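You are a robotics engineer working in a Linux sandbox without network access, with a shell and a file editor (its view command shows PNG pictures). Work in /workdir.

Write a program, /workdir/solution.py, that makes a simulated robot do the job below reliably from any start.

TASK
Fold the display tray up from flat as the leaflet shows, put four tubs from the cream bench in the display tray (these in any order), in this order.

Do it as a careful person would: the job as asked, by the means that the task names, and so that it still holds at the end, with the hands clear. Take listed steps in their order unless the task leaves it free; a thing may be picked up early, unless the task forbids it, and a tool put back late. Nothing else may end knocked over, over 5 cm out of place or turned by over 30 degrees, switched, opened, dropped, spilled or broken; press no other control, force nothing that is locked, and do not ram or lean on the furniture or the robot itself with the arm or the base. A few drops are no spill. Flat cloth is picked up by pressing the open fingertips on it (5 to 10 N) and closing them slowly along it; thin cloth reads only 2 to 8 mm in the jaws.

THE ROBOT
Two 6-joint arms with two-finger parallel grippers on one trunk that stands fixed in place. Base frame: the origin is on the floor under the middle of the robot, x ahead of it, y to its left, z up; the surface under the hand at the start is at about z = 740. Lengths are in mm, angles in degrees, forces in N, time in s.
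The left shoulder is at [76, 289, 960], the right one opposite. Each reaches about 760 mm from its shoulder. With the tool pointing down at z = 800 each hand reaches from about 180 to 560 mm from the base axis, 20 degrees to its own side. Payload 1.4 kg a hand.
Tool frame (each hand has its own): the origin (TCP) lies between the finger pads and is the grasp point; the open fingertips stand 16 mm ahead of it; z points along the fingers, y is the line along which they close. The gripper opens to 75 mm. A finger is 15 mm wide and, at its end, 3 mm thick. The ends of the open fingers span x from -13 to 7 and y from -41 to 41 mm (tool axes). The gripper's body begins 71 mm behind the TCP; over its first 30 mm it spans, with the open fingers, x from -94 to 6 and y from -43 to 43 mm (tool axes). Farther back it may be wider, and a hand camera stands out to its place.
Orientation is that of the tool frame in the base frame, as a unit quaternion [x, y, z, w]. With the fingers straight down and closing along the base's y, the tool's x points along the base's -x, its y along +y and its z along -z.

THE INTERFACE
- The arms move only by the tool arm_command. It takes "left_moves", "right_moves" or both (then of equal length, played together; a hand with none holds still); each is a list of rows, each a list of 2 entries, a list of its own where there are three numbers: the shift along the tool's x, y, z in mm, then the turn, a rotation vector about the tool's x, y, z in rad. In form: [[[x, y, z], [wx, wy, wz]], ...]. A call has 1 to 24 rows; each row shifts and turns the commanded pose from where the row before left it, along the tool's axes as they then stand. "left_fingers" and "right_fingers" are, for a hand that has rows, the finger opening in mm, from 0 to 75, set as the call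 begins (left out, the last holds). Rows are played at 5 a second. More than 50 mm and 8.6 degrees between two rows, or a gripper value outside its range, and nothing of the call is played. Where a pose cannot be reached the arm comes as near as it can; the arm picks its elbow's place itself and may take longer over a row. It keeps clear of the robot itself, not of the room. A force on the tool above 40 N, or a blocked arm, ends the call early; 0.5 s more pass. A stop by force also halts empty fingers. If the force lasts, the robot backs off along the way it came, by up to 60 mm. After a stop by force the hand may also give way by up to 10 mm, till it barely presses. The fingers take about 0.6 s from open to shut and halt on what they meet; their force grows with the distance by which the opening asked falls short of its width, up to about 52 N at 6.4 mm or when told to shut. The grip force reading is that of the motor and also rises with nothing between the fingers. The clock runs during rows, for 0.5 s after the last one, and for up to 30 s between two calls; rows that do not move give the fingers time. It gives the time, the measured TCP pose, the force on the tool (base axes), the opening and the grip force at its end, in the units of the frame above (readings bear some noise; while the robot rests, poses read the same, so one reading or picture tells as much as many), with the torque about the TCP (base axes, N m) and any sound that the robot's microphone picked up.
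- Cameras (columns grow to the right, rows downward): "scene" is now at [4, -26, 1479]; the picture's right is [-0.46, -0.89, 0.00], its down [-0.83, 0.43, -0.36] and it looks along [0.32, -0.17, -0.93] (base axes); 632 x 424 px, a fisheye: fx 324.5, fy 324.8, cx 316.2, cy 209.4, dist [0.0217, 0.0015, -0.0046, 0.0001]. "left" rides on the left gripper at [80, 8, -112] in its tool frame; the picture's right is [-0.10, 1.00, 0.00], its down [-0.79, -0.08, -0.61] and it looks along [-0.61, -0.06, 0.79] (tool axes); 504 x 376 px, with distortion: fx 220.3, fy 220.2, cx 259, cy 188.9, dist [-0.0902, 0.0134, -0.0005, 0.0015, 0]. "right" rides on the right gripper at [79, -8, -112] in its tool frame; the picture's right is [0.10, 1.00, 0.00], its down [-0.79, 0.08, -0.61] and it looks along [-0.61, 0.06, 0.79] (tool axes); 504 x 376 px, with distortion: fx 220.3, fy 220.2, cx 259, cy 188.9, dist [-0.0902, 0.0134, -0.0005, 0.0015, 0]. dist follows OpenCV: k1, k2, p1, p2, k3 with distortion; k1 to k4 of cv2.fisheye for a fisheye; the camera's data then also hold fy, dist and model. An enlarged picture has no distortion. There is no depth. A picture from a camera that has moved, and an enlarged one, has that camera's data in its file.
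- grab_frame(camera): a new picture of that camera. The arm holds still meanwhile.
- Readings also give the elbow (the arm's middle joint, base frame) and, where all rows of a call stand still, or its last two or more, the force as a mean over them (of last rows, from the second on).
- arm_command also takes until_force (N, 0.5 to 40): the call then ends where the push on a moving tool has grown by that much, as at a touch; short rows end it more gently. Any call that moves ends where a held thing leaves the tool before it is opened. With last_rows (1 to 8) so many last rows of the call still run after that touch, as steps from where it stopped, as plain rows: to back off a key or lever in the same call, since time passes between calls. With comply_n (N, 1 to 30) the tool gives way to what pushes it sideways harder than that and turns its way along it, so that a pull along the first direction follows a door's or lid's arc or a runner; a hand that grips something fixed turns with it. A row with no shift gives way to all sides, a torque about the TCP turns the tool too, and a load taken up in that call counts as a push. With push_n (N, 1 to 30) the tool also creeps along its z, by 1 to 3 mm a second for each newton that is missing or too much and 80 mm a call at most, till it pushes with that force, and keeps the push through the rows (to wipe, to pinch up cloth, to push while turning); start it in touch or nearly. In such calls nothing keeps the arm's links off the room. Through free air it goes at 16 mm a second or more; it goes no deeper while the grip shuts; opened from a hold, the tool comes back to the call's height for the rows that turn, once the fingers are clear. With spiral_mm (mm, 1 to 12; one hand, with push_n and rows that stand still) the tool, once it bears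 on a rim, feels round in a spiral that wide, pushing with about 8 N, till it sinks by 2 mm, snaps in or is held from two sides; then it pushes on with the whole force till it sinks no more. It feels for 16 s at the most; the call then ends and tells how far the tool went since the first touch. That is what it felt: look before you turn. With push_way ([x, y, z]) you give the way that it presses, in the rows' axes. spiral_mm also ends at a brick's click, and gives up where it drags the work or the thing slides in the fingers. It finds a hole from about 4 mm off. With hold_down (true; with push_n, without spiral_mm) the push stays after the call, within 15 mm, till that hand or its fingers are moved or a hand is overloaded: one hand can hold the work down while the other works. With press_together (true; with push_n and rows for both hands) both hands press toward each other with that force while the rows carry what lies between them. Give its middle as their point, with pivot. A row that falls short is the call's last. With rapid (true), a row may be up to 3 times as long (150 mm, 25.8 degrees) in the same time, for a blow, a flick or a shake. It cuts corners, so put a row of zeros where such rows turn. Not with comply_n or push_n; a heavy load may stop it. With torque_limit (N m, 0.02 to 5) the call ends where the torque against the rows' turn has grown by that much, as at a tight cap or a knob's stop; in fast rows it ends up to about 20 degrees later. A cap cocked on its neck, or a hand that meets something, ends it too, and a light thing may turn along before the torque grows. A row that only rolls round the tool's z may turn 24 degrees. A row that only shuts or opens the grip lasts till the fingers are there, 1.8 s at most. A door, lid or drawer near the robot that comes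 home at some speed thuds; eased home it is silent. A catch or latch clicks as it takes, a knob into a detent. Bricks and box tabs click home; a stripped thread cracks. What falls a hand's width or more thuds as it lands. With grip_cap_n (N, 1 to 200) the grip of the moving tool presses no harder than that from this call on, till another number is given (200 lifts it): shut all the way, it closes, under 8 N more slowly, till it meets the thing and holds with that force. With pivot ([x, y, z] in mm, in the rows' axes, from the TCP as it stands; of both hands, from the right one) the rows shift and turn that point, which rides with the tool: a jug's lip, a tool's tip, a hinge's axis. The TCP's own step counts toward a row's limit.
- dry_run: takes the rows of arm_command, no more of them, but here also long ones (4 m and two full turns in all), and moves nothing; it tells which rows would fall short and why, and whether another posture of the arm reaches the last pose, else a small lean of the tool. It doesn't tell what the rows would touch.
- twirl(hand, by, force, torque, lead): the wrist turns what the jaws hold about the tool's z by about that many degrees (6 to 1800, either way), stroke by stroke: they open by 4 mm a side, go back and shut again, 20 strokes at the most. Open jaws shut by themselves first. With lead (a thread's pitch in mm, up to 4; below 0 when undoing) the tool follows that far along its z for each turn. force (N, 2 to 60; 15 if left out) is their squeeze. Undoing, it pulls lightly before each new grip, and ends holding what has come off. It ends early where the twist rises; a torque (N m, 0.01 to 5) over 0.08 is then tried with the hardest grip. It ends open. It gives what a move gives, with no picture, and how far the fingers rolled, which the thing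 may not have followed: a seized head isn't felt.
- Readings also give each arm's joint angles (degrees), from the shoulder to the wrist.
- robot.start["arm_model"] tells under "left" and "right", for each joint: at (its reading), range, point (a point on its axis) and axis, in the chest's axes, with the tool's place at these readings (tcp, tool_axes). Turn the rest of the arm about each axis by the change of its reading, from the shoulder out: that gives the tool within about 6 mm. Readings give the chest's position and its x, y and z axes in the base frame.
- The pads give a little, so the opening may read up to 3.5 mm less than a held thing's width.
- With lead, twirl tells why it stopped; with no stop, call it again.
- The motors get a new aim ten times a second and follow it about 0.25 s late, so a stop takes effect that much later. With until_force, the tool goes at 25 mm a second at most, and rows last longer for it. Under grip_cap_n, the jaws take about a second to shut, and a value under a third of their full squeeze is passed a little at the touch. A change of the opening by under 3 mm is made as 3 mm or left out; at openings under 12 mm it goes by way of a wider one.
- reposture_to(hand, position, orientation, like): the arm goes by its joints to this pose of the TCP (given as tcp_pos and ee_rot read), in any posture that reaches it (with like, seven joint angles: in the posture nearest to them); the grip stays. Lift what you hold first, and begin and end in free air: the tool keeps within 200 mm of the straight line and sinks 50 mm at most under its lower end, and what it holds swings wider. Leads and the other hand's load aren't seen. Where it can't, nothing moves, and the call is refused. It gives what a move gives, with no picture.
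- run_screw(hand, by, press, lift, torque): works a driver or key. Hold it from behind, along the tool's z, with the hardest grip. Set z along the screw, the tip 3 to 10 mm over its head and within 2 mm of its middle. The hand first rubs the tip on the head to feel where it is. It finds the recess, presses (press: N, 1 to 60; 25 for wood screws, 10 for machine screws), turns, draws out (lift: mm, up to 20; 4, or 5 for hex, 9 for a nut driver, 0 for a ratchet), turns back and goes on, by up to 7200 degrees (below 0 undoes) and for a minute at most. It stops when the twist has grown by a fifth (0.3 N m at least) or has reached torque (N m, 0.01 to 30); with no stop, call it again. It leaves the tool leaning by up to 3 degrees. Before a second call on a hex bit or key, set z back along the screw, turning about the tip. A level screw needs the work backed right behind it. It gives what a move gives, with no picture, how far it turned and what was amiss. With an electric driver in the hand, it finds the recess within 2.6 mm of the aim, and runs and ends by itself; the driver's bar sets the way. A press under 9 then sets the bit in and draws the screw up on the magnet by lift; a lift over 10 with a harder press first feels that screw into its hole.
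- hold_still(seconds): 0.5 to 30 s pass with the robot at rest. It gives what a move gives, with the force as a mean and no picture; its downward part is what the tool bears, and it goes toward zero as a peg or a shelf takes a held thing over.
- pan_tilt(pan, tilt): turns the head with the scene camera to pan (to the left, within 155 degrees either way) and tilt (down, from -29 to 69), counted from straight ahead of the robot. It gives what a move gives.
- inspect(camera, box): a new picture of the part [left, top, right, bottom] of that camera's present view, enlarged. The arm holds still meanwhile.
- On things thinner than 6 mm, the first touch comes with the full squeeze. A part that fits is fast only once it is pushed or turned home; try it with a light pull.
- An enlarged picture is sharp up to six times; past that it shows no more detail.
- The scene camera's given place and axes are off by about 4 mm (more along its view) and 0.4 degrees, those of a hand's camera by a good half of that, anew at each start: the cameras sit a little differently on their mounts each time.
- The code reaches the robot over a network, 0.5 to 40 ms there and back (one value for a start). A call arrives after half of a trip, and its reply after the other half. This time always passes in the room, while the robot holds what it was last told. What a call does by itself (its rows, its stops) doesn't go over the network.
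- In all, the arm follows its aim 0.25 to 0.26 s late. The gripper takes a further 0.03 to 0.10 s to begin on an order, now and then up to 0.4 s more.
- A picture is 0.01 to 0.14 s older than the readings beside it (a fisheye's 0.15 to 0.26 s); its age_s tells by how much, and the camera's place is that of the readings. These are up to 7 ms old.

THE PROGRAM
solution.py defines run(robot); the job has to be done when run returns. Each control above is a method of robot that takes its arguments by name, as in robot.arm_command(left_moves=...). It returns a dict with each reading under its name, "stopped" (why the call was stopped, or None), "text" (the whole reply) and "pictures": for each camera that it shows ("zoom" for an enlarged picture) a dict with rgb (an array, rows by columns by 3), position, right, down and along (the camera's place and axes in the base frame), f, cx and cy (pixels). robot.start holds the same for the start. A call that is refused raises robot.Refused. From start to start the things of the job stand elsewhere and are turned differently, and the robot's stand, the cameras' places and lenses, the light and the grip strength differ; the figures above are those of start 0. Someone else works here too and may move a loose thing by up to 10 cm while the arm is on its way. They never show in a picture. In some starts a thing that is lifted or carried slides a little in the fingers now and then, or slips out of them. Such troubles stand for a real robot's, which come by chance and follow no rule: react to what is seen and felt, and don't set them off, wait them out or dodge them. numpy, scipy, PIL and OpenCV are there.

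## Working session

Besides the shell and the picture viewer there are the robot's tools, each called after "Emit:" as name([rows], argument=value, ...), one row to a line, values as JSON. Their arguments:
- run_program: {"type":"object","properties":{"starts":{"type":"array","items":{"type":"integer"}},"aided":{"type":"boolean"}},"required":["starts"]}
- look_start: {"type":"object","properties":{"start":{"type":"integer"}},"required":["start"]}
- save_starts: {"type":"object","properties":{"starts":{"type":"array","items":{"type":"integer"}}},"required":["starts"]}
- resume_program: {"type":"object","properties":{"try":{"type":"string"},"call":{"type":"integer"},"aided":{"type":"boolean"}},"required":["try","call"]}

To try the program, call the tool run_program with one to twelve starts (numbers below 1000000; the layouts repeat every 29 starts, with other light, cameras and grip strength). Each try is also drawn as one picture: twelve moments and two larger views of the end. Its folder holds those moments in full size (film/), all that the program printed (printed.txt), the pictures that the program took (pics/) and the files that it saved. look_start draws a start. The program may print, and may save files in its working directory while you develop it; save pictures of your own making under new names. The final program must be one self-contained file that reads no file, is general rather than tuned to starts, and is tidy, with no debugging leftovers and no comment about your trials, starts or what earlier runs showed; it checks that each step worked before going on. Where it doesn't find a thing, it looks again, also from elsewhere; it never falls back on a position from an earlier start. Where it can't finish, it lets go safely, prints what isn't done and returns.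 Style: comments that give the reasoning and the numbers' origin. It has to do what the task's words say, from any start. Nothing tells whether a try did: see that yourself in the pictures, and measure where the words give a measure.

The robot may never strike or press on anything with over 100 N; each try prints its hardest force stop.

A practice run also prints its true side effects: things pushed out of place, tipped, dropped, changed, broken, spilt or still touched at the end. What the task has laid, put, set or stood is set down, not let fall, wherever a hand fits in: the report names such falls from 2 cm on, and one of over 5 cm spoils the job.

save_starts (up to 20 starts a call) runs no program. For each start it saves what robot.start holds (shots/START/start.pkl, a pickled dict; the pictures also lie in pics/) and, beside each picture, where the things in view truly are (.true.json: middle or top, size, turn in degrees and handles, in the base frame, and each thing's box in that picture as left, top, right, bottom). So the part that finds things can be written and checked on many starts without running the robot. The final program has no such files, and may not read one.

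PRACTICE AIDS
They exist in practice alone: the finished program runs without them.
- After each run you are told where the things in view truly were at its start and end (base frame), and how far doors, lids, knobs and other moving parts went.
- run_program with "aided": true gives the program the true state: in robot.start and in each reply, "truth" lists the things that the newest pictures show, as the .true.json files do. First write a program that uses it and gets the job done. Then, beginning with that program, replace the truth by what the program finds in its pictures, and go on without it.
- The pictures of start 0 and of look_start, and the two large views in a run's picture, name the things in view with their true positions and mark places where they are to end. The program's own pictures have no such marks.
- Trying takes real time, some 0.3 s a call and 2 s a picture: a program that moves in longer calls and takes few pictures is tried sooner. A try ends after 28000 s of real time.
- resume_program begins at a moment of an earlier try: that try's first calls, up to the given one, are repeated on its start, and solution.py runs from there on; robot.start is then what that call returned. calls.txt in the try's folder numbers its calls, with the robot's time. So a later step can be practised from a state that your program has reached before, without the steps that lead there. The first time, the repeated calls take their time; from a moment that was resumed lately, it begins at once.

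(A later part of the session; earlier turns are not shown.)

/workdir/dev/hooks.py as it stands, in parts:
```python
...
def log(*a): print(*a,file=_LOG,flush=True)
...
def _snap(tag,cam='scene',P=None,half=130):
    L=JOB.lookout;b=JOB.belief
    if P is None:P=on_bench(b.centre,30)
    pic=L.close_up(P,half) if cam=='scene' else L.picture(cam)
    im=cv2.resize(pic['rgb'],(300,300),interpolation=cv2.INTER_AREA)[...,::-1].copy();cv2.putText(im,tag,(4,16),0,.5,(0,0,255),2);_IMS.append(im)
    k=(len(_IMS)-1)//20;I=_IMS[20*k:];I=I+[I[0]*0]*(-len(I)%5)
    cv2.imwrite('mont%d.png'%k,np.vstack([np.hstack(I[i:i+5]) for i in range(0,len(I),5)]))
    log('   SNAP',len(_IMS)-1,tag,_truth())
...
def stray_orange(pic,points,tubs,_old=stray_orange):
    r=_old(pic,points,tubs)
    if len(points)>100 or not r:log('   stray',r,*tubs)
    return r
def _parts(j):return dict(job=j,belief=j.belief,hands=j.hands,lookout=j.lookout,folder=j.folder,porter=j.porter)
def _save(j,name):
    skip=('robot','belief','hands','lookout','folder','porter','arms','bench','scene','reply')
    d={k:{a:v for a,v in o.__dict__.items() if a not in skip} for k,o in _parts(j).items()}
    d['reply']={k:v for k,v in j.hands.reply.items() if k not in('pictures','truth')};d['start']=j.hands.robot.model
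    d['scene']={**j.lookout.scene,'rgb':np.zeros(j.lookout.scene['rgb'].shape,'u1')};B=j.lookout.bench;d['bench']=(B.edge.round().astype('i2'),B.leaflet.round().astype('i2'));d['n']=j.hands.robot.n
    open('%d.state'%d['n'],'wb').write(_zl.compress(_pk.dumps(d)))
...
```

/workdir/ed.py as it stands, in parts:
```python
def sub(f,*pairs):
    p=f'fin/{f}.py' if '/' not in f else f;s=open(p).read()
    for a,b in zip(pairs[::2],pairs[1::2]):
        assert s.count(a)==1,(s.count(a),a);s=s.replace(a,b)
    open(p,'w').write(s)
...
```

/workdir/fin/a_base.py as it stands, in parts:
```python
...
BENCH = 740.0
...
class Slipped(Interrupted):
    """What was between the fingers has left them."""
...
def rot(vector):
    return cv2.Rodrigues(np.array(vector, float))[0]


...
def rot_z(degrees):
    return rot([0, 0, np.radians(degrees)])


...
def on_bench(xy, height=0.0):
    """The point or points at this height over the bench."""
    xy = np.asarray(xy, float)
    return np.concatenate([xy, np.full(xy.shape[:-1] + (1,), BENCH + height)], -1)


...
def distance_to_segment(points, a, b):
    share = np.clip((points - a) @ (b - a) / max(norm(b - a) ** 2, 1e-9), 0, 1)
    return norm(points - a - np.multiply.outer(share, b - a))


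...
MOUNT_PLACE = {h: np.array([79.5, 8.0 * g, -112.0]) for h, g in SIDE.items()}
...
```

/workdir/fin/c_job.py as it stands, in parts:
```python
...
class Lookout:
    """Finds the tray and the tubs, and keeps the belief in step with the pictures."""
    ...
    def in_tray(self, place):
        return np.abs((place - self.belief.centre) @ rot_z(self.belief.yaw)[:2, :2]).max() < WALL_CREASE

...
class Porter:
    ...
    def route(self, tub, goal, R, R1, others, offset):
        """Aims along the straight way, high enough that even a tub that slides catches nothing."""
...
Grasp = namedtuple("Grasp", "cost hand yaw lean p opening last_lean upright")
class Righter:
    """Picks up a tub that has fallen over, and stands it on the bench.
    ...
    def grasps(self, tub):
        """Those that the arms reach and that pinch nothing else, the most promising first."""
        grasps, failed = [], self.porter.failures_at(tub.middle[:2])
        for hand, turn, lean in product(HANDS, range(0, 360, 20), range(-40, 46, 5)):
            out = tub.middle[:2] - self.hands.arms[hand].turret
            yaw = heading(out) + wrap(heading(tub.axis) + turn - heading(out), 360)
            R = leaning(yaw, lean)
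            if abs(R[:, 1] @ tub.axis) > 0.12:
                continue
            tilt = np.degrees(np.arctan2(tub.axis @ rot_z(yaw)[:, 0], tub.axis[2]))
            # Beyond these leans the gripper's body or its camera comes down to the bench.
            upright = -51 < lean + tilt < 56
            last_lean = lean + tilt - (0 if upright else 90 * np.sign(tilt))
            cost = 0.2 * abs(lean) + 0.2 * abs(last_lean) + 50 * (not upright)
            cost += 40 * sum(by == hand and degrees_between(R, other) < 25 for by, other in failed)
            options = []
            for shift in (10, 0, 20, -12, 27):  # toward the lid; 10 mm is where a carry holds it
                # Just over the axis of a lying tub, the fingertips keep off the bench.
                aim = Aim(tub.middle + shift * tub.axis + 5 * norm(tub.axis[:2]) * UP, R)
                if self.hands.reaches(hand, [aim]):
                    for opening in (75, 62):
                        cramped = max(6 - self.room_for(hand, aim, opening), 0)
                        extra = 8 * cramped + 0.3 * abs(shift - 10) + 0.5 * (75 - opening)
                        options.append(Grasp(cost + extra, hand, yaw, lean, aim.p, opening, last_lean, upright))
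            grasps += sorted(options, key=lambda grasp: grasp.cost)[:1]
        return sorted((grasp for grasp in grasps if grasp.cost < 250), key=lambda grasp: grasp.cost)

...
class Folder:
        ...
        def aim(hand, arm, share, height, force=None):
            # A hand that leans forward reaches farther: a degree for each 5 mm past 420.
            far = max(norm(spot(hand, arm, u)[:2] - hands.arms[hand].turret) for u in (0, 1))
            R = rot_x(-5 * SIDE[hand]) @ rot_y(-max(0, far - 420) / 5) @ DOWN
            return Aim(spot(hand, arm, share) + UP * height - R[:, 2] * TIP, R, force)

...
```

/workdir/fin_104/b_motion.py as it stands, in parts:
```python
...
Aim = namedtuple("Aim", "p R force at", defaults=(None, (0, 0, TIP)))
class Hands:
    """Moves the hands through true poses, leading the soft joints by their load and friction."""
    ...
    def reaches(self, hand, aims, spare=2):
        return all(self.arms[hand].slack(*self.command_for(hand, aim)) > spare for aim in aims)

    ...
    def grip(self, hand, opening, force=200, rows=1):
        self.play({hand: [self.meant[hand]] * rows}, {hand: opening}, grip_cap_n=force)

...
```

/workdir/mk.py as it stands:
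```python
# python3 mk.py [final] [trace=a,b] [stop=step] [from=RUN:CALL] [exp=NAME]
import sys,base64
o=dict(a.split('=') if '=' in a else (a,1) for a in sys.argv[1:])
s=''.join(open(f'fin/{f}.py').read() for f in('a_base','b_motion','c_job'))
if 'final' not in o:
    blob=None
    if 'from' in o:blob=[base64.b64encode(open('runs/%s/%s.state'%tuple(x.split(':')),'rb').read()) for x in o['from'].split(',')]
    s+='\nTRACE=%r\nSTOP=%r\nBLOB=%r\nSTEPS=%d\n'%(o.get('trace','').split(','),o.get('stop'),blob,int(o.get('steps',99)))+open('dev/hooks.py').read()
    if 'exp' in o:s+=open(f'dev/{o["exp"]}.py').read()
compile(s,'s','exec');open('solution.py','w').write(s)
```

```bash
cd /workdir && sed -n 835,885p fin/c_job.py; echo ......; sed -n 1040,1206p fin/c_job.py
```

```text
        # The crease takes 5.5 N here. From 144 degrees the ears meet the end flaps and have to
        # bend back, which takes up to 22 N.
        hands.move({hand: [at(25, 0), *(at(a, 5.5) for a in range(30, 141, 10)), at(148, 12), at(157, 22)]},
                   step=8)
        angle = 157
        for _ in range(4):
            u, _, z = side.place_of(hands.pose(hand)) - pivot
            missing = peak - np.degrees(np.arctan2(z, u)) % 360
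            if missing < 1.2:
                break
            angle += min(0.7 * missing, 4)
            hands.move({hand: at(angle, 22 + 1.1 * (angle - 157))}, step=4)
        hands.move({hand: [*(at(a, 0) for a in range(150, 79, -10)), side.aim((125, 0, 90), 30)]}, step=12)

    def fold_ear(self, hand, side, way):
        """Sweeps the far (1) or near (-1) ear from bent back to 150 degrees; it rests near 85.

        Fingers that overhang the ear meet its top edge, 33 mm above their tips and so ahead of
        them, and press it down. So they overhang as little as they can, and rise as they sweep,
        which draws the ear up by friction, clear of the creases in the end flap."""
        def leaning(angle, rise, force, back, lead):
            def by_angle(*values):
                return np.interp(angle, (0, 90, 150), values)

            c, _, s = toward(angle)
            radius, lead = by_angle(52, 52, 47), lead * np.interp(angle, (-80, -10), (0, 1))
            place = (by_angle(90, 85, 78) - radius * s, way * (EAR_CREASE + radius * c + lead),
                     np.interp(angle, (0, 60, 120), (10, 21, 16)) + rise)
            push = force * np.array([-c, -way * s, 0])
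            return side.aim(place, by_angle(20, 12, 8), back - side.stretch, push)

        def at(angle, rise=0, force=0):
            if way < 0:  # leaning back by 20 degrees stands the fingers' slanting side upright
                back, lead = (np.interp(angle, (20, 70), values) for values in ((0, 20), (28, 13)))
                return leaning(angle, rise, force, back, lead)
            # Leaning back gives reach; past 44 degrees the hand's camera would meet the bench.
            for back in range(3, 45):
                aim = leaning(angle, rise, force, back, 3 + 33 * np.tan(np.radians(back)))
                if self.hands.nimble(hand, aim):
                    break
            return aim

        self.hands.move({hand: [at(-80, 80), at(-80)]}, fingers={hand: 0})
        self.hands.move({hand: [at(angle, force=1.5) for angle in range(-70, 151, 10)]}, step=12)
        self.hands.move({hand: [at(130), at(120, 35), at(120, 80)]}, step=15)

    def stand_wall(self, hand, side):
        """Folding an ear drags its wall outward; a push to just past upright undoes that."""
        self.hands.move({hand: [side.aim((125, 0, 95), 25), side.aim((115, 0, 30), 25)]})
        self.hands.move({hand: side.aim((86, 0, 30), 25, force=(-4, 0, 0))}, step=8)
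        self.hands.move({hand: [side.aim((112, 0, 32), 25), side.aim((135, 0, 100), 25)]}, step=20)
......
    # Tries allowed for each kind of step: some four times as many as it needs.
    TRIES = {"survey": 5, "calibrate": 4, "stand_aside": 16, "drag": 14, "fold_side": 10,
             "swivel": 6, "fold_end": 10, "stand_in_tray": 16, "right_tub": 12}
    # At the near ears the hand's camera is 232 mm nearer than the tray's middle, and the robot's
    # stand keeps it 188 mm off.
    NEAREST = 420

    def __init__(self, robot):
        chest = np.array(robot.start["chest position"], float)
        arms = {hand: Arm(robot.start["arm_model"][hand], chest) for hand in HANDS}
        self.belief = belief = Belief(arms)
        self.hands = hands = Hands(robot, arms, belief)
        self.lookout = lookout = Lookout(robot, hands, belief)
        self.porter, self.folder = Porter(hands, lookout, belief), Folder(hands, lookout, belief)
        self.righter = Righter(hands, lookout, self.porter)
        self.site, self.tries = None, Counter()

    def work(self):
        while True:
            name = "survey"
            try:
                self.lookout.survey(self.folder.begun, self.folder.firm)
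                step, *details = self.next_step()
                if step is None:
                    return
                name = step.__name__
                self.count(name)
                step(*details)
            except Interrupted as reason:
                print(f"{name} was interrupted: {reason}")
                self.back_off()
                if name == "survey":
                    self.count(name)

    def count(self, name):
        self.tries[name] += 1
        if self.tries[name] > self.TRIES[name]:
            raise Unfinished(f"{name} did not succeed")

    def end_locked(self, end):
        return self.folder.stands("outer", end) and end in self.folder.seated

    def tray_complete(self):
        return self.end_locked(-1) and self.end_locked(1)

    def side_folded(self, sy):
        return self.folder.stands("wall", sy) and {("ear", sy, -1), ("ear", sy, 1)} <= self.folder.folded

    def next_step(self):
        belief, lookout, folder = self.belief, self.lookout, self.folder
        if self.site is None:
            return (self.calibrate,)
        # A tub that cannot be righted does not keep the rest from being done.
        if lookout.suspect is not None and self.tries["right_tub"] < self.TRIES["right_tub"]:
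            return self.righter.right_tub, lookout.suspect
        if self.tray_complete():
            if len(lookout.filled) == 4:
                return (None,)
            return (self.stand_in_tray,)
        for tub in sorted(lookout.tubs, key=lambda tub: norm(tub - belief.centre)):
            if self.room_at(tub[None])[0] < 0:
                return self.stand_aside, tub
        # The long walls face left and right at a yaw of 0, and the ends at 90 degrees.
        sides_done = self.side_folded(-1) and self.side_folded(1)
        turn = wrap((90 if sides_done else 0) - belief.yaw, 180)
        slack = 1.7 if folder.folded else 1  # once begun, the tray is not shifted for a trifle
        too_near = not sides_done and belief.centre[0] < self.NEAREST
        if too_near or norm(belief.centre - self.site) > 18 * slack or abs(turn) > 7 * slack:
            return folder.swivel if folder.folded else folder.drag, self.site, turn
        for hand in HANDS:
            sx, sy, _ = Side.facing(belief, hand).outward
            if not sides_done and not self.side_folded(sy):
                return folder.fold_side, hand
            if sides_done and not self.end_locked(sx):
                return folder.fold_end, hand

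    def calibrate(self):
        self.lookout.calibrate()
        self.site = self.choose_site()

    def choose_site(self):
        """Within the patch where both hands reach all their poses, the place with most room."""
        bench = self.lookout.bench
        places = grid((440, 0), 75, 5)
        places = places[(places[:, 0] >= self.NEAREST + 10) & (places[:, 0] < 475)]
        # The base (88 mm) and the fingers at the flaps' ends (205 mm) need the bench under them.
        room = np.min([bench.to_edge(places) - 88, bench.to_leaflet(places) - 205,
                       *(bench.to_edge(places + [0, y]) - 10 for y in (-205, 205))], axis=0)
        return places[np.argmax(np.minimum(room, 35) - 0.3 * norm(places - (440, 0)))]

    def room_at(self, places):
        """How far tubs would be from what the turning blank and the folding hands sweep.

        The blank reaches 205 mm from its middle and a hand at its ends 270; to these come a
        tub's radius and some 40 mm for the scatter of the slides."""
        beside = (np.abs(places - self.site) - [150, 335]).max(1)
        return np.minimum(distance_to_segment(places, self.belief.centre, self.site) - 275, beside)

    def stand_aside(self, tub):
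        places = grid((400, 0), 520, 10)
        places = places[self.lookout.free_on_bench(places, self.lookout.other_than(tub))
                        & (self.room_at(places) > 15)]
        # Near by, and where a hand reaches it upright (280 to 430 mm from its turret) if possible.
        reach = np.min([norm(places - arm.turret) for arm in self.hands.arms.values()], axis=0)
        cost = norm(places - tub) + 2 * np.maximum(np.abs(reach - 355) - 75, 0)
        goals = []
        for place in places[np.argsort(cost)]:
            if min(norm(place - arm.turret) for arm in self.hands.arms.values()) < 600 and all(
                    norm(place - goal) > 35 for goal in goals):
                goals.append(place)
        self.porter.carry([(tub, goal) for goal in goals[:40]])

    def stand_in_tray(self):
        """Of all orders, takes the one that lifts fewest tubs over others and fills far slots first."""
        lookout = self.lookout
        if not lookout.tubs:
            raise Interrupted("no other tub is seen standing on the bench")
        tubs = sorted(lookout.tubs, key=lambda place: norm(place - self.belief.centre))[:4]
        slots = lookout.free

        def cost(moves):
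            total, waiting, placed = 0, dict(enumerate(tubs)), list(lookout.filled)
            for i, k in moves:
                tub, slot = waiting.pop(i), slots[k]
                passed = sum(distance_to_segment(other, tub, slot) < 64 for other in [*waiting.values(), *placed])
                nearer = sum(other[0] < slot[0] - lookout.SLOT for other in placed)
                total += norm(slot - tub) + 300 * passed + 60 * nearer
                placed.append(slot)
            return total

        orders = [list(zip(*order)) for order in
                  product(permutations(range(len(tubs))), permutations(range(len(slots))))]
        firsts = dict.fromkeys(move for moves in sorted(orders, key=cost) for move in moves[:1])
        self.porter.carry([(tubs[i], slots[k]) for i, k in firsts])

    def back_off(self):
        """Lets go of whatever the fingers pinch and draws both hands up out of the work."""
        hands = self.hands
        for hand in sorted(HANDS, key=lambda hand: -hands.opening(hand)):
            for _ in range(3):
                try:
                    if 1 < hands.opening(hand) < 58:
                        hands.grip(hand, 60, rows=2)
                    p, R = hands.pose(hand)
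                    if p[2] < BENCH + 130:
                        p = p - 20 * R[:, 2]
                        hands.move({hand: [hands.drawn_in(hand, Aim(place, R))
                                           for place in (p, on_bench(p[:2], 135))]}, step=15)
                    break
                except Interrupted:
                    continue

    def report(self):
        """What is still to do."""
        left = [f"long wall {i} and its ears" for i, sy in ((1, -1), (2, 1)) if not self.side_folded(sy)]
        left += [f"end wall {i}" for i, end in ((1, -1), (2, 1)) if not self.end_locked(end)]
        return ", ".join(left + [f"{4 - len(self.lookout.filled)} of the tubs"])


def run(robot):
    job = Job(robot)
    try:
        job.work()
        print("Done: the tray is folded and locked, and the four tubs stand in it.")
    except (Unfinished, robot.Refused) as reason:
        job.back_off()
        print(f"Stopped, because {reason}. Not done: {job.report()}.")
```

```bash
cd /workdir && cat fin/b_motion.py; grep -n "^def \|^class " fin/a_base.py
```

```text
# ---------------------------------------------------------------- moving the hands

# A true pose of the TCP, and the force that the tool is to exert at one of its points.
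Aim = namedtuple("Aim", "p R force at", defaults=(None, (0, 0, TIP)))


class Hands:
    """Moves the hands through true poses, leading the soft joints by their load and friction."""

    STIFFNESS = np.array([250, 300, 220, 22, 15, 10.0])      # N m per rad of each joint's give
    FRICTION = np.radians([0.08, 0.28, 0.2, 0.6, 0.6, 0.7])  # how far each trails its aim
    ROW_MM, ROW_DEGREES = 38, 5.5  # the limits of a row, less room for that lead

    def __init__(self, robot, arms, belief):
        self.robot, self.arms, self.belief = robot, arms, belief
        self.reply = robot.start
        self.clicks = 0
        self.meant, self.sent, self.lead = {}, {}, {}
        self.adrift = set(HANDS)  # whose commanded pose is known only to within the joints' give
        for hand in HANDS:
            self.count_from(hand, self.reading(hand))

    def count_from(self, hand, pose):
        """Rows are relative, so the commanded pose has to be tracked here."""
        self.meant[hand] = self.sent[hand] = pose
        self.lead[hand] = np.zeros(6)

    def reading(self, hand):
        return (np.array(self.reply[hand + "_tcp_pos"], float),
                Rotation.from_quat(self.reply[hand + "_ee_rot"]).as_matrix())

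    def pose(self, hand):
        return self.belief.true_pose(hand, *self.reading(hand))

    def opening(self, hand):
        return self.reply[hand + "_gripper_width"]

    def command_for(self, hand, aim):
        """The joints are springs: to push, the command lies beyond the pose by their give."""
        arm = self.arms[hand]
        p, R = self.belief.reading_for(hand, aim.p, aim.R)
        q = arm.solve(p, R)
        if aim.force is None or q is None:
            return p, R
        torque = arm.jacobian(q).T @ np.r_[aim.force, np.cross(R @ aim.at, aim.force)] / 1000
        return arm.pose(q + torque / self.STIFFNESS)

    def reaches(self, hand, aims, spare=2):
        return all(self.arms[hand].slack(*self.command_for(hand, aim)) > spare for aim in aims)

    def nimble(self, hand, aim):
        """With its elbow bent by less than 44 degrees, the arm trails its aim by up to 20 mm."""
        q = self.arms[hand].solve(*self.command_for(hand, aim))
        return q is not None and q[2] > np.radians(44)

    def drawn_in(self, hand, aim):
        """The aim itself, or else the nearest one toward the turret that the arm reaches."""
        inward = np.r_[unit(self.arms[hand].turret - aim.p[:2]), 0]
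        aims = (Aim(aim.p + inward * mm, aim.R) for mm in range(0, 100, 5))
        return next((nearer for nearer in aims if self.reaches(hand, [nearer], 0)), aim)

    def row(self, hand, pose):
        arm = self.arms[hand]
        before, after = arm.solve(*self.meant[hand]), arm.solve(*pose)
        self.meant[hand] = pose
        if before is not None and after is not None:
            self.lead[hand] = np.clip(self.lead[hand] + 2 * (after - before),
                                      -self.FRICTION, self.FRICTION)
            pose = arm.pose(after + self.lead[hand])
        (p, R), self.sent[hand] = self.sent[hand], pose
        return [(R.T @ (pose[0] - p)).tolist(), rotvec(R.T @ pose[1]).tolist()]

    def play(self, paths, fingers=None, **options):
        """Plays one commanded pose a row; a hand whose path has ended waits for the other."""
        options.update({hand + "_fingers": opening for hand, opening in (fingers or {}).items()})
        length = max(map(len, paths.values()))
        for first in range(0, length, 24):
            before = dict(self.meant), dict(self.sent), dict(self.lead)
            rows = {hand + "_moves": [self.row(hand, path[min(i, len(path) - 1)])
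                                      for i in range(first, min(first + 24, length))]
                    for hand, path in paths.items()}
            try:
                self.reply = self.robot.arm_command(**rows, **options)
            except self.robot.Refused as refusal:
                self.meant, self.sent, self.lead = before
                raise Interrupted(f"refused: {refusal}") from None
            self.clicks += self.reply["text"].count("click")
            if self.reply["stopped"] or "out of reach" in self.reply["text"]:
                # A stop sets the commanded pose of either hand, moving or not, to where it is.
                for hand in HANDS:
                    self.count_from(hand, self.reading(hand))
                self.adrift = set(HANDS)
                reason = self.reply["stopped"] or "a pose is out of reach"
                if "left the tool" in reason:
                    raise Slipped(reason)
                raise (Touched if "force" in reason else Interrupted)(reason)

    def move(self, aims, step=30, **options):
        """Straight lines through each hand's aims, at most step mm a row."""
        paths = {}
        for hand, stops in aims.items():
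            paths[hand] = path = []
            p, R = self.meant[hand]
            for aim in [stops] if isinstance(stops, Aim) else stops:
                p1, R1 = self.command_for(hand, aim)
                if self.arms[hand].solve(p1, R1) is None:  # the arm would tilt the hand far off
                    raise Interrupted(f"the {hand} hand cannot get to {aim.p.round()}")
                count = 1 + int(max(norm(p1 - p) / step, degrees_between(R, R1) / self.ROW_DEGREES))
                path += [(p + (p1 - p) * u, R @ rot(rotvec(R.T @ R1) * u))
                         for u in np.arange(1, count + 1) / count]
                p, R = p1, R1
        self.play(paths, **options)

    def swing(self, aims, **options):
        """Through free air in joint space, where no limit can lie between two reachable poses."""
        paths = {}
        for hand, aim in aims.items():
            arm = self.arms[hand]
            if not self.reaches(hand, [aim], 0):
                raise Interrupted(f"the {hand} hand cannot get to {aim.p.round()}")
            if hand in self.adrift:
                self.settle(hand)
            q0, q1 = arm.solve(*self.meant[hand]), arm.solve(*self.command_for(hand, aim))
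            if q0 is None:
                q0 = np.radians(self.reply[hand + "_joint angles"])[Arm.JOINTS]
            tenths = [arm.pose(q) for q in np.linspace(q0, q1, 11)]
            pace = max(max(norm(a[0] - b[0]) / self.ROW_MM, degrees_between(a[1], b[1]) / self.ROW_DEGREES)
                       for a, b in zip(tenths, tenths[1:]))
            paths[hand] = [arm.pose(q) for q in np.linspace(q0, q1, int(10 * pace) + 2)[1:]]
        self.play(paths, **options)

    def grip(self, hand, opening, force=200, rows=1):
        self.play({hand: [self.meant[hand]] * rows}, {hand: opening}, grip_cap_n=force)

    def shut(self, hand):
        """Makes one blunt tip of the two fingers."""
        self.grip(hand, 0)
        if self.opening(hand) > 1:
            raise Interrupted("something is caught between the fingers")

    def settle(self, hand):
        """Sends the hand, in free air, to where it is: the commanded pose is then known exactly."""
        p, R = self.reading(hand)
        with suppress(self.robot.Refused):
            self.reply = self.robot.reposture_to(
                hand=hand, position=p.tolist(), orientation=Rotation.from_matrix(R).as_quat().tolist(),
                like=list(self.reply[hand + "_joint angles"]))
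            self.count_from(hand, (p, R))
            self.adrift.remove(hand)


class Side:
    """One side of the tray: U points outward through it, V along it, and Z up from the bench."""

    def __init__(self, belief, outward, sign, stretch=0):
        self.belief, self.outward, self.sign, self.stretch = belief, np.array(outward), sign, stretch
        self.along = np.cross(self.outward, [0, 0, 1]) * sign

    @classmethod
    def facing(cls, belief, hand):
        """The side that faces this hand, with V pointing away from the robot."""
        outward = max([(1, 0, 0), (-1, 0, 0), (0, 1, 0), (0, -1, 0)],
                      key=lambda axis: (rot_z(belief.yaw) @ axis)[1] * SIDE[hand])
        # Upright, a hand serves a tray up to 500 mm from its turret. Each degree of lean
        # toward the robot adds 3 mm to that, as the wrist is 180 mm from the fingertips.
        distance = max(norm(belief.centre - arm.turret) for arm in belief.arms.values())
        return cls(belief, outward, SIDE[hand], max(distance - 500, 0) / 3)

    @property
    def axes(self):
        return rot_z(self.belief.yaw) @ np.c_[self.outward, self.along, UP]

    def point(self, *place):
        return on_bench(self.belief.centre) + self.axes @ place

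    def aim(self, place, lean, back=0, force=None, offset=0, twist=0):
        """Fingertips at this place, closing along U, with the hand's camera on the -V side.

        The hand leans outward by lean and toward -V by back. The offset moves the working
        point outward from between the fingertips, onto one finger. The twist swings the
        camera outward round the fingers."""
        A = self.axes @ rot_y(lean) @ rot_x(back + self.stretch) @ rot_z(twist)
        y, z = A[:, 0] * self.sign, -A[:, 2]
        R, at = np.c_[np.cross(y, z), y, z], np.array([0, offset * self.sign, TIP])
        return Aim(self.point(*place) - R @ at, R, None if force is None else self.axes @ force, at)

    def place_of(self, pose, offset=0):
        p, R = pose
        return self.axes.T @ (p + R @ [0, offset * self.sign, TIP] - self.point(0, 0, 0))
39:class Interrupted(Exception):
43:class Slipped(Interrupted):
47:class Touched(Interrupted):
51:class Unfinished(Exception):
57:def rot(vector):
61:def rotvec(R):
65:def rot_x(degrees):
69:def rot_y(degrees):
73:def rot_z(degrees):
77:def norm(v):
81:def unit(v):
85:def toward(degrees):
90:def heading(v):
94:def wrap(angle, period):
98:def leaning(yaw, lean):
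103:def degrees_between(A, B):
107:def on_bench(xy, height=0.0):
113:def grid(centre, half, step):
118:def distance_to_segment(points, a, b):
123:def carried_to(offset):
130:class Arm:
229:def project(pic, points):
248:def in_view(pic, points):
254:def sample(image, pixels, outside=0.0, order=1):
258:def displaced(pic, error):
265:def tealness(rgb):
271:def redness(rgb):
280:def orangeness(rgb):
285:class TopView:
314:def fill_hull(mask, pixels):
318:def disc(radius):
322:class BenchMap:
371:def tub_rings(pic, orange, places):
387:def tub_fit(pic, orange, places, margin):
398:def find_tubs(pic, centre, half):
418:def find_lids(pic, centre):
434:def stray_orange(pic, points, tubs):
444:def densest(points):
462:def lay_out_panels():
485:def outline_samples(outline):
504:def panel_frames(state):
515:def panel_edges(state):
525:def panel_bodies(state):
529:def normals(pic, points, tangents):
536:def silhouette(pic, state):
557:def find_edges(red, teal, pixels, normal, reach, beyond):
577:def cut_edge_fit(pic, teal, state, name):
592:def find_fingertips(pic, expected):
616:class Belief:
845:def cast_at_tubs(eye, rays, tubs):
860:class Sight:
898:def fit_attitude(sights, place):
```

```bash
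cd /workdir && sed -n 95,103p fin/a_base.py; sed -n 365,452p fin/a_base.py; echo ....; sed -n 835,915p fin/a_base.py; cat t4.py; cat p1.py; cat ed.py; ls dev
```

```text
    return (angle + period / 2) % period - period / 2


def leaning(yaw, lean):
    """A hand whose fingers slant toward this heading; a positive lean lowers its camera."""
    return rot_z(yaw) @ rot_y(-lean) @ DOWN


def degrees_between(A, B):

# ---------------------------------------------------------------- the tubs

TUB_RADIUS, TUB_HEIGHT = 24.5, 80.0


def tub_rings(pic, orange, places):
    """A function that gives the orange share of a ring round an upright tub at each place.

    The ring's angles count from the tub's far side, as seen from the camera."""
    away = places - pic["position"][:2]
    azimuth = np.arctan2(away[:, 1], away[:, 0])[:, None]

    def ring(radius, height, angles):
        a = azimuth + np.radians(angles)
        points = on_bench(places[:, None] + radius * np.stack([np.cos(a), np.sin(a)], -1), height)
        # What lies outside the picture speaks neither for nor against a tub.
        return np.where(in_view(pic, points), sample(orange, project(pic, points), 0.3), 0.3).mean(1)

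    return ring


def tub_fit(pic, orange, places, margin):
    """Near 1 where orange ends at the lid's far rim and at the near side of the foot."""
    ring = tub_rings(pic, orange, places)
    far, near = np.arange(-90, 91, 15), np.arange(120, 241, 15)
    lid = ring(TUB_RADIUS - margin, TUB_HEIGHT, far) - ring(TUB_RADIUS + margin, TUB_HEIGHT, far)
    foot = ring(TUB_RADIUS - margin, 14, near) - ring(TUB_RADIUS + margin, 0, near)
    inside = np.minimum(ring(TUB_RADIUS / 2, TUB_HEIGHT, np.arange(0, 360, 45)),
                        ring(TUB_RADIUS - margin, TUB_HEIGHT, near))
    return 0.55 * lid + 0.25 * foot + 0.2 * inside


def find_tubs(pic, centre, half):
    """Places of the upright tubs within a square."""
    orange = orangeness(pic["rgb"])
    places = grid(centre, half, 4)
    places = places[sample(orange, project(pic, on_bench(places, TUB_HEIGHT))) > 0.2]
    fit = tub_fit(pic, orange, places, 4.5) if len(places) else np.zeros(1)
    tubs = []
    while fit.max() > 0.55:
        rough = places[fit.argmax()]
        near = grid(rough, 5, 0.5)
        fine = tub_fit(pic, orange, near, 2.5)
        tub = np.average(near, axis=0, weights=np.maximum(fine - fine.max() + 0.03, 0))
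        # Two tubs that overlap in the picture feign a third, which has no orange of its own.
        core = np.vstack([on_bench(grid(tub, 12, 6), z) for z in (15, TUB_HEIGHT)])
        if len(stray_orange(pic, core, tubs)):
            tubs.append(tub)
        fit[norm(places - rough) < 42] = 0
    return tubs


def find_lids(pic, centre):
    """Places of the upright tubs in the tray, whose walls hide their feet.

    A lid is a disc that is reddish all over, and the label has a teal band 15 mm below it."""
    places, top = grid(centre, 80, 2), TUB_HEIGHT + CARD
    ring = tub_rings(pic, (redness(pic["rgb"]) > 0.06).astype("f4"), places)
    fit = np.min([ring(radius, top, np.arange(0, 360, 15)) for radius in (7, 14, 21)], axis=0)
    fit -= 0.5 * ring(TUB_RADIUS, top - 15, np.arange(130, 231, 10))
    lids = []
    while fit.max() > 0.8:
        near = norm(places - places[fit.argmax()]) < 42
        lids.append(places[near & (fit > fit.max() - 0.05)].mean(0))
        fit[near] = 0
    return lids


def stray_orange(pic, points, tubs):
    """Those of the points that show orange which does not belong to one of these upright tubs."""
    known = np.zeros(pic["rgb"].shape[:2], "u1")
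    rim = (TUB_RADIUS + 7) * np.array([toward(angle)[::2] for angle in range(0, 360, 20)])
    for tub in tubs:
        fill_hull(known, project(pic, np.vstack([on_bench(tub + rim, z) for z in (0, TUB_HEIGHT + CARD)])))
    pixels = project(pic, points)
    return points[(sample(orangeness(pic["rgb"]), pixels) > 0.5) & (sample(known, pixels, order=0) == 0)]


def densest(points):
    """The middle, seen from above, of the thickest tub-sized cluster among the points."""
    points = points[::1 + len(points) // 1000]
    near = norm(points[:, None] - points) < TUB_HEIGHT / 2
    return points[near[near.sum(1).argmax()], :2].mean(0)


# ---------------------------------------------------------------- the blank

....
        return True


# ---------------------------------------------------------------- a tub that has fallen

# A tub in any attitude: its middle, and the direction from its foot to its lid.
Attitude = namedtuple("Attitude", "middle axis")
PLAIN, ORANGE, TEAL = range(3)


def cast_at_tubs(eye, rays, tubs):
    """For each tub and ray, the distance at which they meet (or infinity) and the colour there."""
    w = eye - tubs.middle
    slope, start = tubs.axis @ rays.T + 1e-9, (w * tubs.axis).sum(1)[:, None]
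    # A ray is inside where it is both within the round wall and between the two ends.
    a, b = 1 + 1e-9 - slope ** 2, w @ rays.T - start * slope
    c = norm(w)[:, None] ** 2 - start ** 2 - TUB_RADIUS ** 2
    root, half = np.sqrt(np.maximum(b * b - a * c, 0)), TUB_HEIGHT / 2 / np.abs(slope)
    enter = np.maximum((-b - root) / a, -start / slope - half)
    leave = np.minimum((-b + root) / a, -start / slope + half)
    # From the foot up: a grey metal rim, the orange label, its teal band, and the orange lid.
    band = np.digitize(start + enter * slope + TUB_HEIGHT / 2, (4, 53, 73))
    return np.where(enter < leave, enter, np.inf), np.take((PLAIN, ORANGE, TEAL, ORANGE), band)


class Sight:
    """A bundle of a camera's rays round a point, and what the tray and known tubs account for."""

    def __init__(self, pic, point, tray, standing):
        self.eye = pic["position"]
        ahead = unit(point - self.eye)
        right = unit(np.cross(pic["down"], ahead))
        targets = point + grid((0, 0), 77, 3.5) @ [right, np.cross(ahead, right)]
        self.rays = (targets - self.eye) / norm(targets - self.eye)[:, None]
        self.depth, known = np.full(len(targets), np.inf), np.full(len(targets), PLAIN)
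        things = [(self.cast_at_panel(PANELS[name], *frame), TEAL)
                  for name, frame in panel_frames(tray).items()]
        for foot in standing:
            tub = Attitude(np.array([foot + UP * TUB_HEIGHT / 2]), UP[None])
            things.append([row[0] for row in cast_at_tubs(self.eye, self.rays, tub)])
        for distance, colour in things:
            known = np.where(distance < self.depth, colour, known)
            self.depth = np.minimum(self.depth, distance)
        pixels = project(pic, targets)
        orange = sample(np.clip((redness(pic["rgb"]) - 0.05) / 0.06, 0, 1), pixels)
        teal = sample(np.clip(tealness(pic["rgb"]) / 0.09, 0, 1), pixels)
        # White letters fill half of the band, so teal counts half as much as orange.
        misfit = np.array([orange + teal / 2, 1 - orange + teal / 2, orange + (1 - teal) / 2])
        self.gain = (np.choose(known, misfit) - misfit) * 3.5 ** 2

    def cast_at_panel(self, panel, R, t):
        eye, rays = (self.eye - t) @ R - UP * CARD / 2, self.rays @ R
        distance = -eye[2] / (rays[:, 2] + 1e-9)
        spots = (eye + distance[:, None] * rays)[:, :2]
        inside = (spots > np.min(panel.outline, 0)) & (spots < np.max(panel.outline, 0))
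        return np.where(inside.all(1) & (distance > 0), distance, np.inf)

    def score(self, tubs):
        """For each tub, the area (square mm) that it would explain, less what it would get wrong."""
        distance, colour = cast_at_tubs(self.eye, self.rays, tubs)
        return (np.choose(colour, self.gain) * (distance < self.depth + 4)).sum(1)


def fit_attitude(sights, place):
    """Tries random attitudes round a place, and then ever nearer to the best of them.

    Returns None unless the best explains a tenth of a tub's side (3900 square mm) in the mean."""
    random = np.random.default_rng(0).normal
    middles, axes = on_bench(place, 35) + random(0, 20, (2500, 3)), random(0, (1, 1, 0.5), (2500, 3))
    for spread in np.geomspace(10, 0.5, 14):
        axes = axes / norm(axes)[:, None]
        resting = BENCH + TUB_HEIGHT / 2 * np.abs(axes[:, 2]) + TUB_RADIUS * norm(axes[:, :2])
        middles[:, 2] = np.maximum(middles[:, 2], resting)
        scores = np.mean([sight.score(Attitude(middles, axes)) for sight in sights], axis=0)
        parents = np.repeat(np.argsort(-scores)[:12], 25)
        # Of each parent's 25 children one is itself, and one the same turned end for end.
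        child = np.arange(len(parents))[:, None] % 25
        steps = random(0, spread, (2, len(parents), 3)) * (child > 1)
        middles = middles[parents] + steps[0]
        axes = axes[parents] * np.where(child == 1, -1, 1) + steps[1] / 30
    return Attitude(middles[0], axes[0]) if scores.max() > 390 else None
exec(open('p1.py').read())
import time,os
from multiprocessing import Pool
def one(a):
    f,seed=a
    j=job(f);L,P,b=j.lookout,j.porter,j.belief;rng=np.random.default_rng(seed);t0=time.time()
    if seed:
        L.tubs=[];card=np.vstack(panel_bodies(b.tray))[:,:2]
        while len(L.tubs)<4:
            p=rng.uniform((200,-520),(760,520));r=min(norm(p-a.turret) for a in j.hands.arms.values())
            if 230<r<675 and L.bench.to_edge(p[None])[0]>30 and L.bench.to_leaflet(p[None])[0]>40 and norm(card-p).min()>45 and not L.in_tray(p) and all(norm(p-t)>70 for t in L.tubs):L.tubs.append(p)
    start=[t.round() for t in L.tubs];hops=[]
    def transfer(hand,tub,goal):
        L.tubs[:]=[t for t in L.tubs if t is not tub];hops.append((hand[0],tub.round().tolist(),goal.round().tolist()))
        if done and L.in_tray(goal):L.filled.append(goal);L.free=[s for s in L.free if norm(s-goal)>1]
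        else:L.tubs.append(goal.copy())
    P.transfer=transfer;done=False
    try:
        for i in range(15):
            s,*d=j.next_step()
            if s.__name__!='stand_aside':break
            s(*d)
        else:raise Interrupted('loop')
        n1=len(hops);done=True
        b.set_pose(j.site+rng.normal(0,9,2),90+rng.normal(0,3),1)
        for n in HINGES:b.set_hinge(n,90)
        L.free=list(b.centre+grid((0,0),36,72)@rot_z(b.yaw)[:2,:2].T)
        for i in range(14):
            if not L.tubs:break
            j.stand_in_tray()
        else:raise Interrupted('loop2')
    except Interrupted as e:return f,seed,False,str(e),done,hops,[t.round().tolist() for t in L.tubs],time.time()-t0
    return f,seed,True,n1,len(hops)-n1,hops,None,time.time()-t0
if __name__=='__main__':
    fs=[]
    for run in sorted(glob.glob('runs/06[29]_*')+glob.glob('runs/077_*')):
        S=[l.split() for l in open(run+'/log.txt') if l.startswith('STEP')];S=[s for s in S if s[6]!='calibrate']
        if S:fs.append(f'{run}/{S[0][1]}.state')
    print(os.cpu_count(),len(fs))
    R=Pool().map(one,[(f,s) for f in fs for s in range(int(sys.argv[1]))],1)
    for r in R:
        if not r[2]:print(r)
        elif r[1]==0 and (r[3]>4 or r[4]>4 or '30003' in r[0]):print(r)
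    G=[r for r in R if r[2]];print(len(G),len(R),np.bincount([r[3] for r in G]),np.bincount([r[4] for r in G]),np.percentile([r[-1] for r in R],[50,90,100]))
exec(open('cl.py').read().split("if __name__=='__main__':\n    fs")[0])
def job(f):
    d=pickle.loads(zlib.decompress(open(f,'rb').read()));m=Mock();m.start={**d['reply'],**d['start']};j=Job(m)
    for k,o in dict(job=j,belief=j.belief,hands=j.hands,lookout=j.lookout,folder=j.folder,porter=j.porter).items():o.__dict__.update(d[k])
    L=j.lookout;L.scene=d['scene'];L.bench=B=BenchMap.__new__(BenchMap);B.edge,B.leaflet=(a.astype('f4') for a in d['bench']);B.view=TopView.__new__(TopView);return j
def sub(f,*pairs):
    p=f'fin/{f}.py' if '/' not in f else f;s=open(p).read()
    for a,b in zip(pairs[::2],pairs[1::2]):
        assert s.count(a)==1,(s.count(a),a);s=s.replace(a,b)
    open(p,'w').write(s)
def span(f,a,b,new):
    p=f'fin/{f}.py';s=open(p).read();assert s.count(a)==1,(s.count(a),a);i=s.index(a);j=s.index(b,i);open(p,'w').write(s[:i]+new+s[j:])
body.py
body2.py
cam.py
core.py
dr2.py
e1.py
e10.py
e11.py
e12.py
e13.py
e14.py
e15.py
e16.py
e17.py
e18.py
e2.py
e3.py
e4.py
e5.py
e6.py
e7.py
e8.py
e9.py
ea2.py
ear.py
edge.py
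est.py
far.py
flat.py
gr.py
hooks.py
kin.py
le.py
lib0.py
lib1.py
ph.py
sl.py
steps.py
sw.py
tubs.py
```

```bash
cd /workdir && python3 - <<'E'
from ed import *
sub('c_job',
'''                        options.append(Grasp(cost + extra, hand, yaw, lean, aim.p, opening, last_lean, upright))
''','''                        options.append(Grasp(cost + extra, hand, yaw, lean, aim.p, opening,
                                             last_lean, upright))
''',
'''                passed = sum(distance_to_segment(other, tub, slot) < 64 for other in [*waiting.values(), *placed])
''','''                others = [*waiting.values(), *placed]
                passed = sum(distance_to_segment(other, tub, slot) < 64 for other in others)
''',
'def leaning(angle, rise, force, back, lead):','def on_arc(angle, rise, force, back, lead):',
'return leaning(angle, rise, force, back, lead)','return on_arc(angle, rise, force, back, lead)',
'aim = leaning(angle, rise, force, back, 3','aim = on_arc(angle, rise, force, back, 3')
sub('dev/hooks.py',
"""    if len(points)>100 or not r:log('   stray',r,*tubs)""","""    if len(points)>100:log('   stray',len(r),*tubs)""",
"skip=('robot',","skip=('righter','robot',",
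"def _parts(j):",'''def _tubs_true():return [t for t in JOB.hands.robot.truth if t['name']=='tub']
def _examine(self,place,_old=Lookout.examine):
    t0=_time.time();r=_old(self,place);T=_tubs_true()
    log('   examine',place,'->',r[0] and (r[0].middle,(r[0].axis*100).round()),'others',*r[1],'real %.1f'%(_time.time()-t0),'| T',*[{k:v for k,v in t.items() if k in('centre','tilt','yaw','axis','up')} for t in T]);_snap('examine',P=on_bench(place,30));return r
Lookout.examine=_examine
def _way(self,tub,grasp,_old=Righter.way_out):
    r=_old(self,tub,grasp)
    if r:log('   grasp',*[round(v,1) if isinstance(v,float) else v for v in grasp],'to',r[-1].p,'at height',round(r[0].p[2]-BENCH))
    return r
Righter.way_out=_way
def _parts(j):''')
E
python3 mk.py && awk 'length>110{print FILENAME": "FNR": "length}' fin/*.py; nproc; time python3 t4.py 6 2>&1 | tail -12 | cut -c1-600; cat dev/sl.py | head -40
```

```text
2
2 36
('runs/077_start30003/38.state', 0, True, 4, 4, [('l', [299.0, 45.0], [250.0, 230.0]), ('l', [360.0, 322.0], [360.0, 390.0]), ('r', [622.0, -154.0], [640.0, -210.0]), ('r', [522.0, -193.0], [630.0, -330.0]), ('l', [360.0, 390.0], [506.0, 66.0]), ('r', [630.0, -330.0], [436.0, -8.0]), ('r', [640.0, -210.0], [508.0, -6.0]), ('l', [250.0, 230.0], [434.0, 64.0])], None, 0.9917576313018799)
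216 216 [  8 107  66  22  13] [  0   0   0   0 215   1] [0.9 1.2 1.7]

def experiment(j):
    H,L,P,b=j.hands,j.lookout,j.porter,j.belief
    L.survey(j.folder.ends_begun,True)
    def show(tag,hand):
        pic=L.picture(hand);p,R=H.pose(hand);cv2.imwrite('h_%d.png'%H.robot.n,pic['rgb'][...,::-1])
        T=[t for t in H.robot.truth if t['name']=='tub']
        if not T:log(tag,'none');return
        t=min(T,key=lambda t:norm(np.array(t['centre'])-p))
        log(tag,H.robot.n,'t %.1f'%H.robot.t,'tool',R.T@(np.array(t['centre'])-p),'z',t['centre'][2],'tilt',t['tilt'],'w',H.opening(hand),H.reply[hand+'_grip_force'])
    hand='right'
    for k in range(3):
        tub=min(L.tubs,key=lambda t:norm(t-(280,-280)));others=[t for t in L.tubs if t is not tub];goal=np.array([300,-230.]) if k%2==0 else np.array([300,-320.])
        tub,R,R1=P.approach(hand,tub,goal,others)
        off=P.pick(hand,tub,R);show('picked',hand)
        for place,h in[(tub,15),(tub,66),(tub+(40,60),66),(tub+(100,160),100),(tub+(140,240),100),(tub+(40,60),100),(goal,100),(goal,40)]:
            H.move({hand:Aim(on_bench(place,h)+off,R)});show('carry',hand)
        P.put_down(hand,on_bench(goal)+off,R);show('down',hand)
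        L.survey(j.folder.ends_begun,True)
real	1m40.482s
user	3m3.203s
sys	0m0.407s
```

```bash
cd /workdir && cat > dev/drop.py <<'E'

# test only: lose a tub on purpose during a carry
import os as _os
DROPS=[0];_rng=np.random.default_rng(int(_time.time()*1000)%2**31)
def _move(self,aims,*a,_old=Hands.move,**k):
    f=_sys._getframe(1)
    if f.f_code.co_name=='transfer' and DROPS[0]<NDROP and (WHEN=='any' or JOB.lookout.in_tray(f.f_locals['goal'])):
        DROPS[0]+=1;(hand,route),=aims.items();n=max(1,min(len(route),int(round(_rng.uniform(*SHARE)*len(route)))))
        _old(self,{hand:route[:n]},*a,**k);last=route[n-1]
        for _ in range(50):
            ax=rot_z(_rng.uniform(0,360))[:,0];p=last.p+np.r_[_rng.normal(0,JIT,2),0];p[2]=max(p[2],BENCH+120)
            aim=Aim(p,rot(ax*np.radians(_rng.uniform(*TILT)))@last.R)
            if self.reaches(hand,[aim]) and (aim.R@MOUNT_PLACE[hand])[2]>40:break
        else:aim=last
        _old(self,{hand:aim});self.grip(hand,75,rows=3);self.robot.hold_still(seconds=1.5);log('DROP',hand,aim.p)
        self.grip(hand,0,rows=3);raise Slipped('test drop')
    return _old(self,aims,*a,**k)
_move.__code__=_move.__code__.replace(co_name='move')
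Hands.move=_move
E
(cat dev/drop.py; echo "NDROP=1;WHEN='any';SHARE=(.2,1);JIT=5;TILT=(30,45)") > dev/drop1.py
python3 mk.py exp=drop1 stop=drag; cat sm.py
```

```text
# compact summary of the logs of run NNN
import sys,glob,re
for d in sorted(glob.glob(f'runs/{sys.argv[1]}*')):
    L=open(d+'/log.txt').read().split('\n');o=[];last=''
    for l in L:
        if l.startswith('STEP'):
            w=l.split();n=w[6];o.append(f'{w[1]}:'+{'stand_aside':'aside','stand_in_tray':'IN','fold_side':'side','fold_end':'end'}.get(n,n)+(w[7][0] if n.startswith('fold') else ''))
        elif l.startswith('!!'):o.append('['+l[3:75]+']')
        elif l.startswith('PRINT'):o.append('<'+l[6:130].replace(' was interrupted','')+'>')
        elif ' False q' in l:o.append('x'+l.split()[1][0])
        elif l.startswith('   angle'):
            m=re.search(r'\) (\S+) \|',l);o.append(m.group(1))
        elif 'no tips' in l:o.append('notips')
        elif l.startswith('END'):o.append(l)
        if 'heard' in l:o.append('h(%s:%s)'%(l.split()[2],l.split('heard: ')[1].replace('click','c').replace(', ','')))
        if 'press_home' in l:pass
        if l.startswith('   see'):last=l.split('| T')[1]
    print(d[5:],' '.join(o),'|',last)
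```

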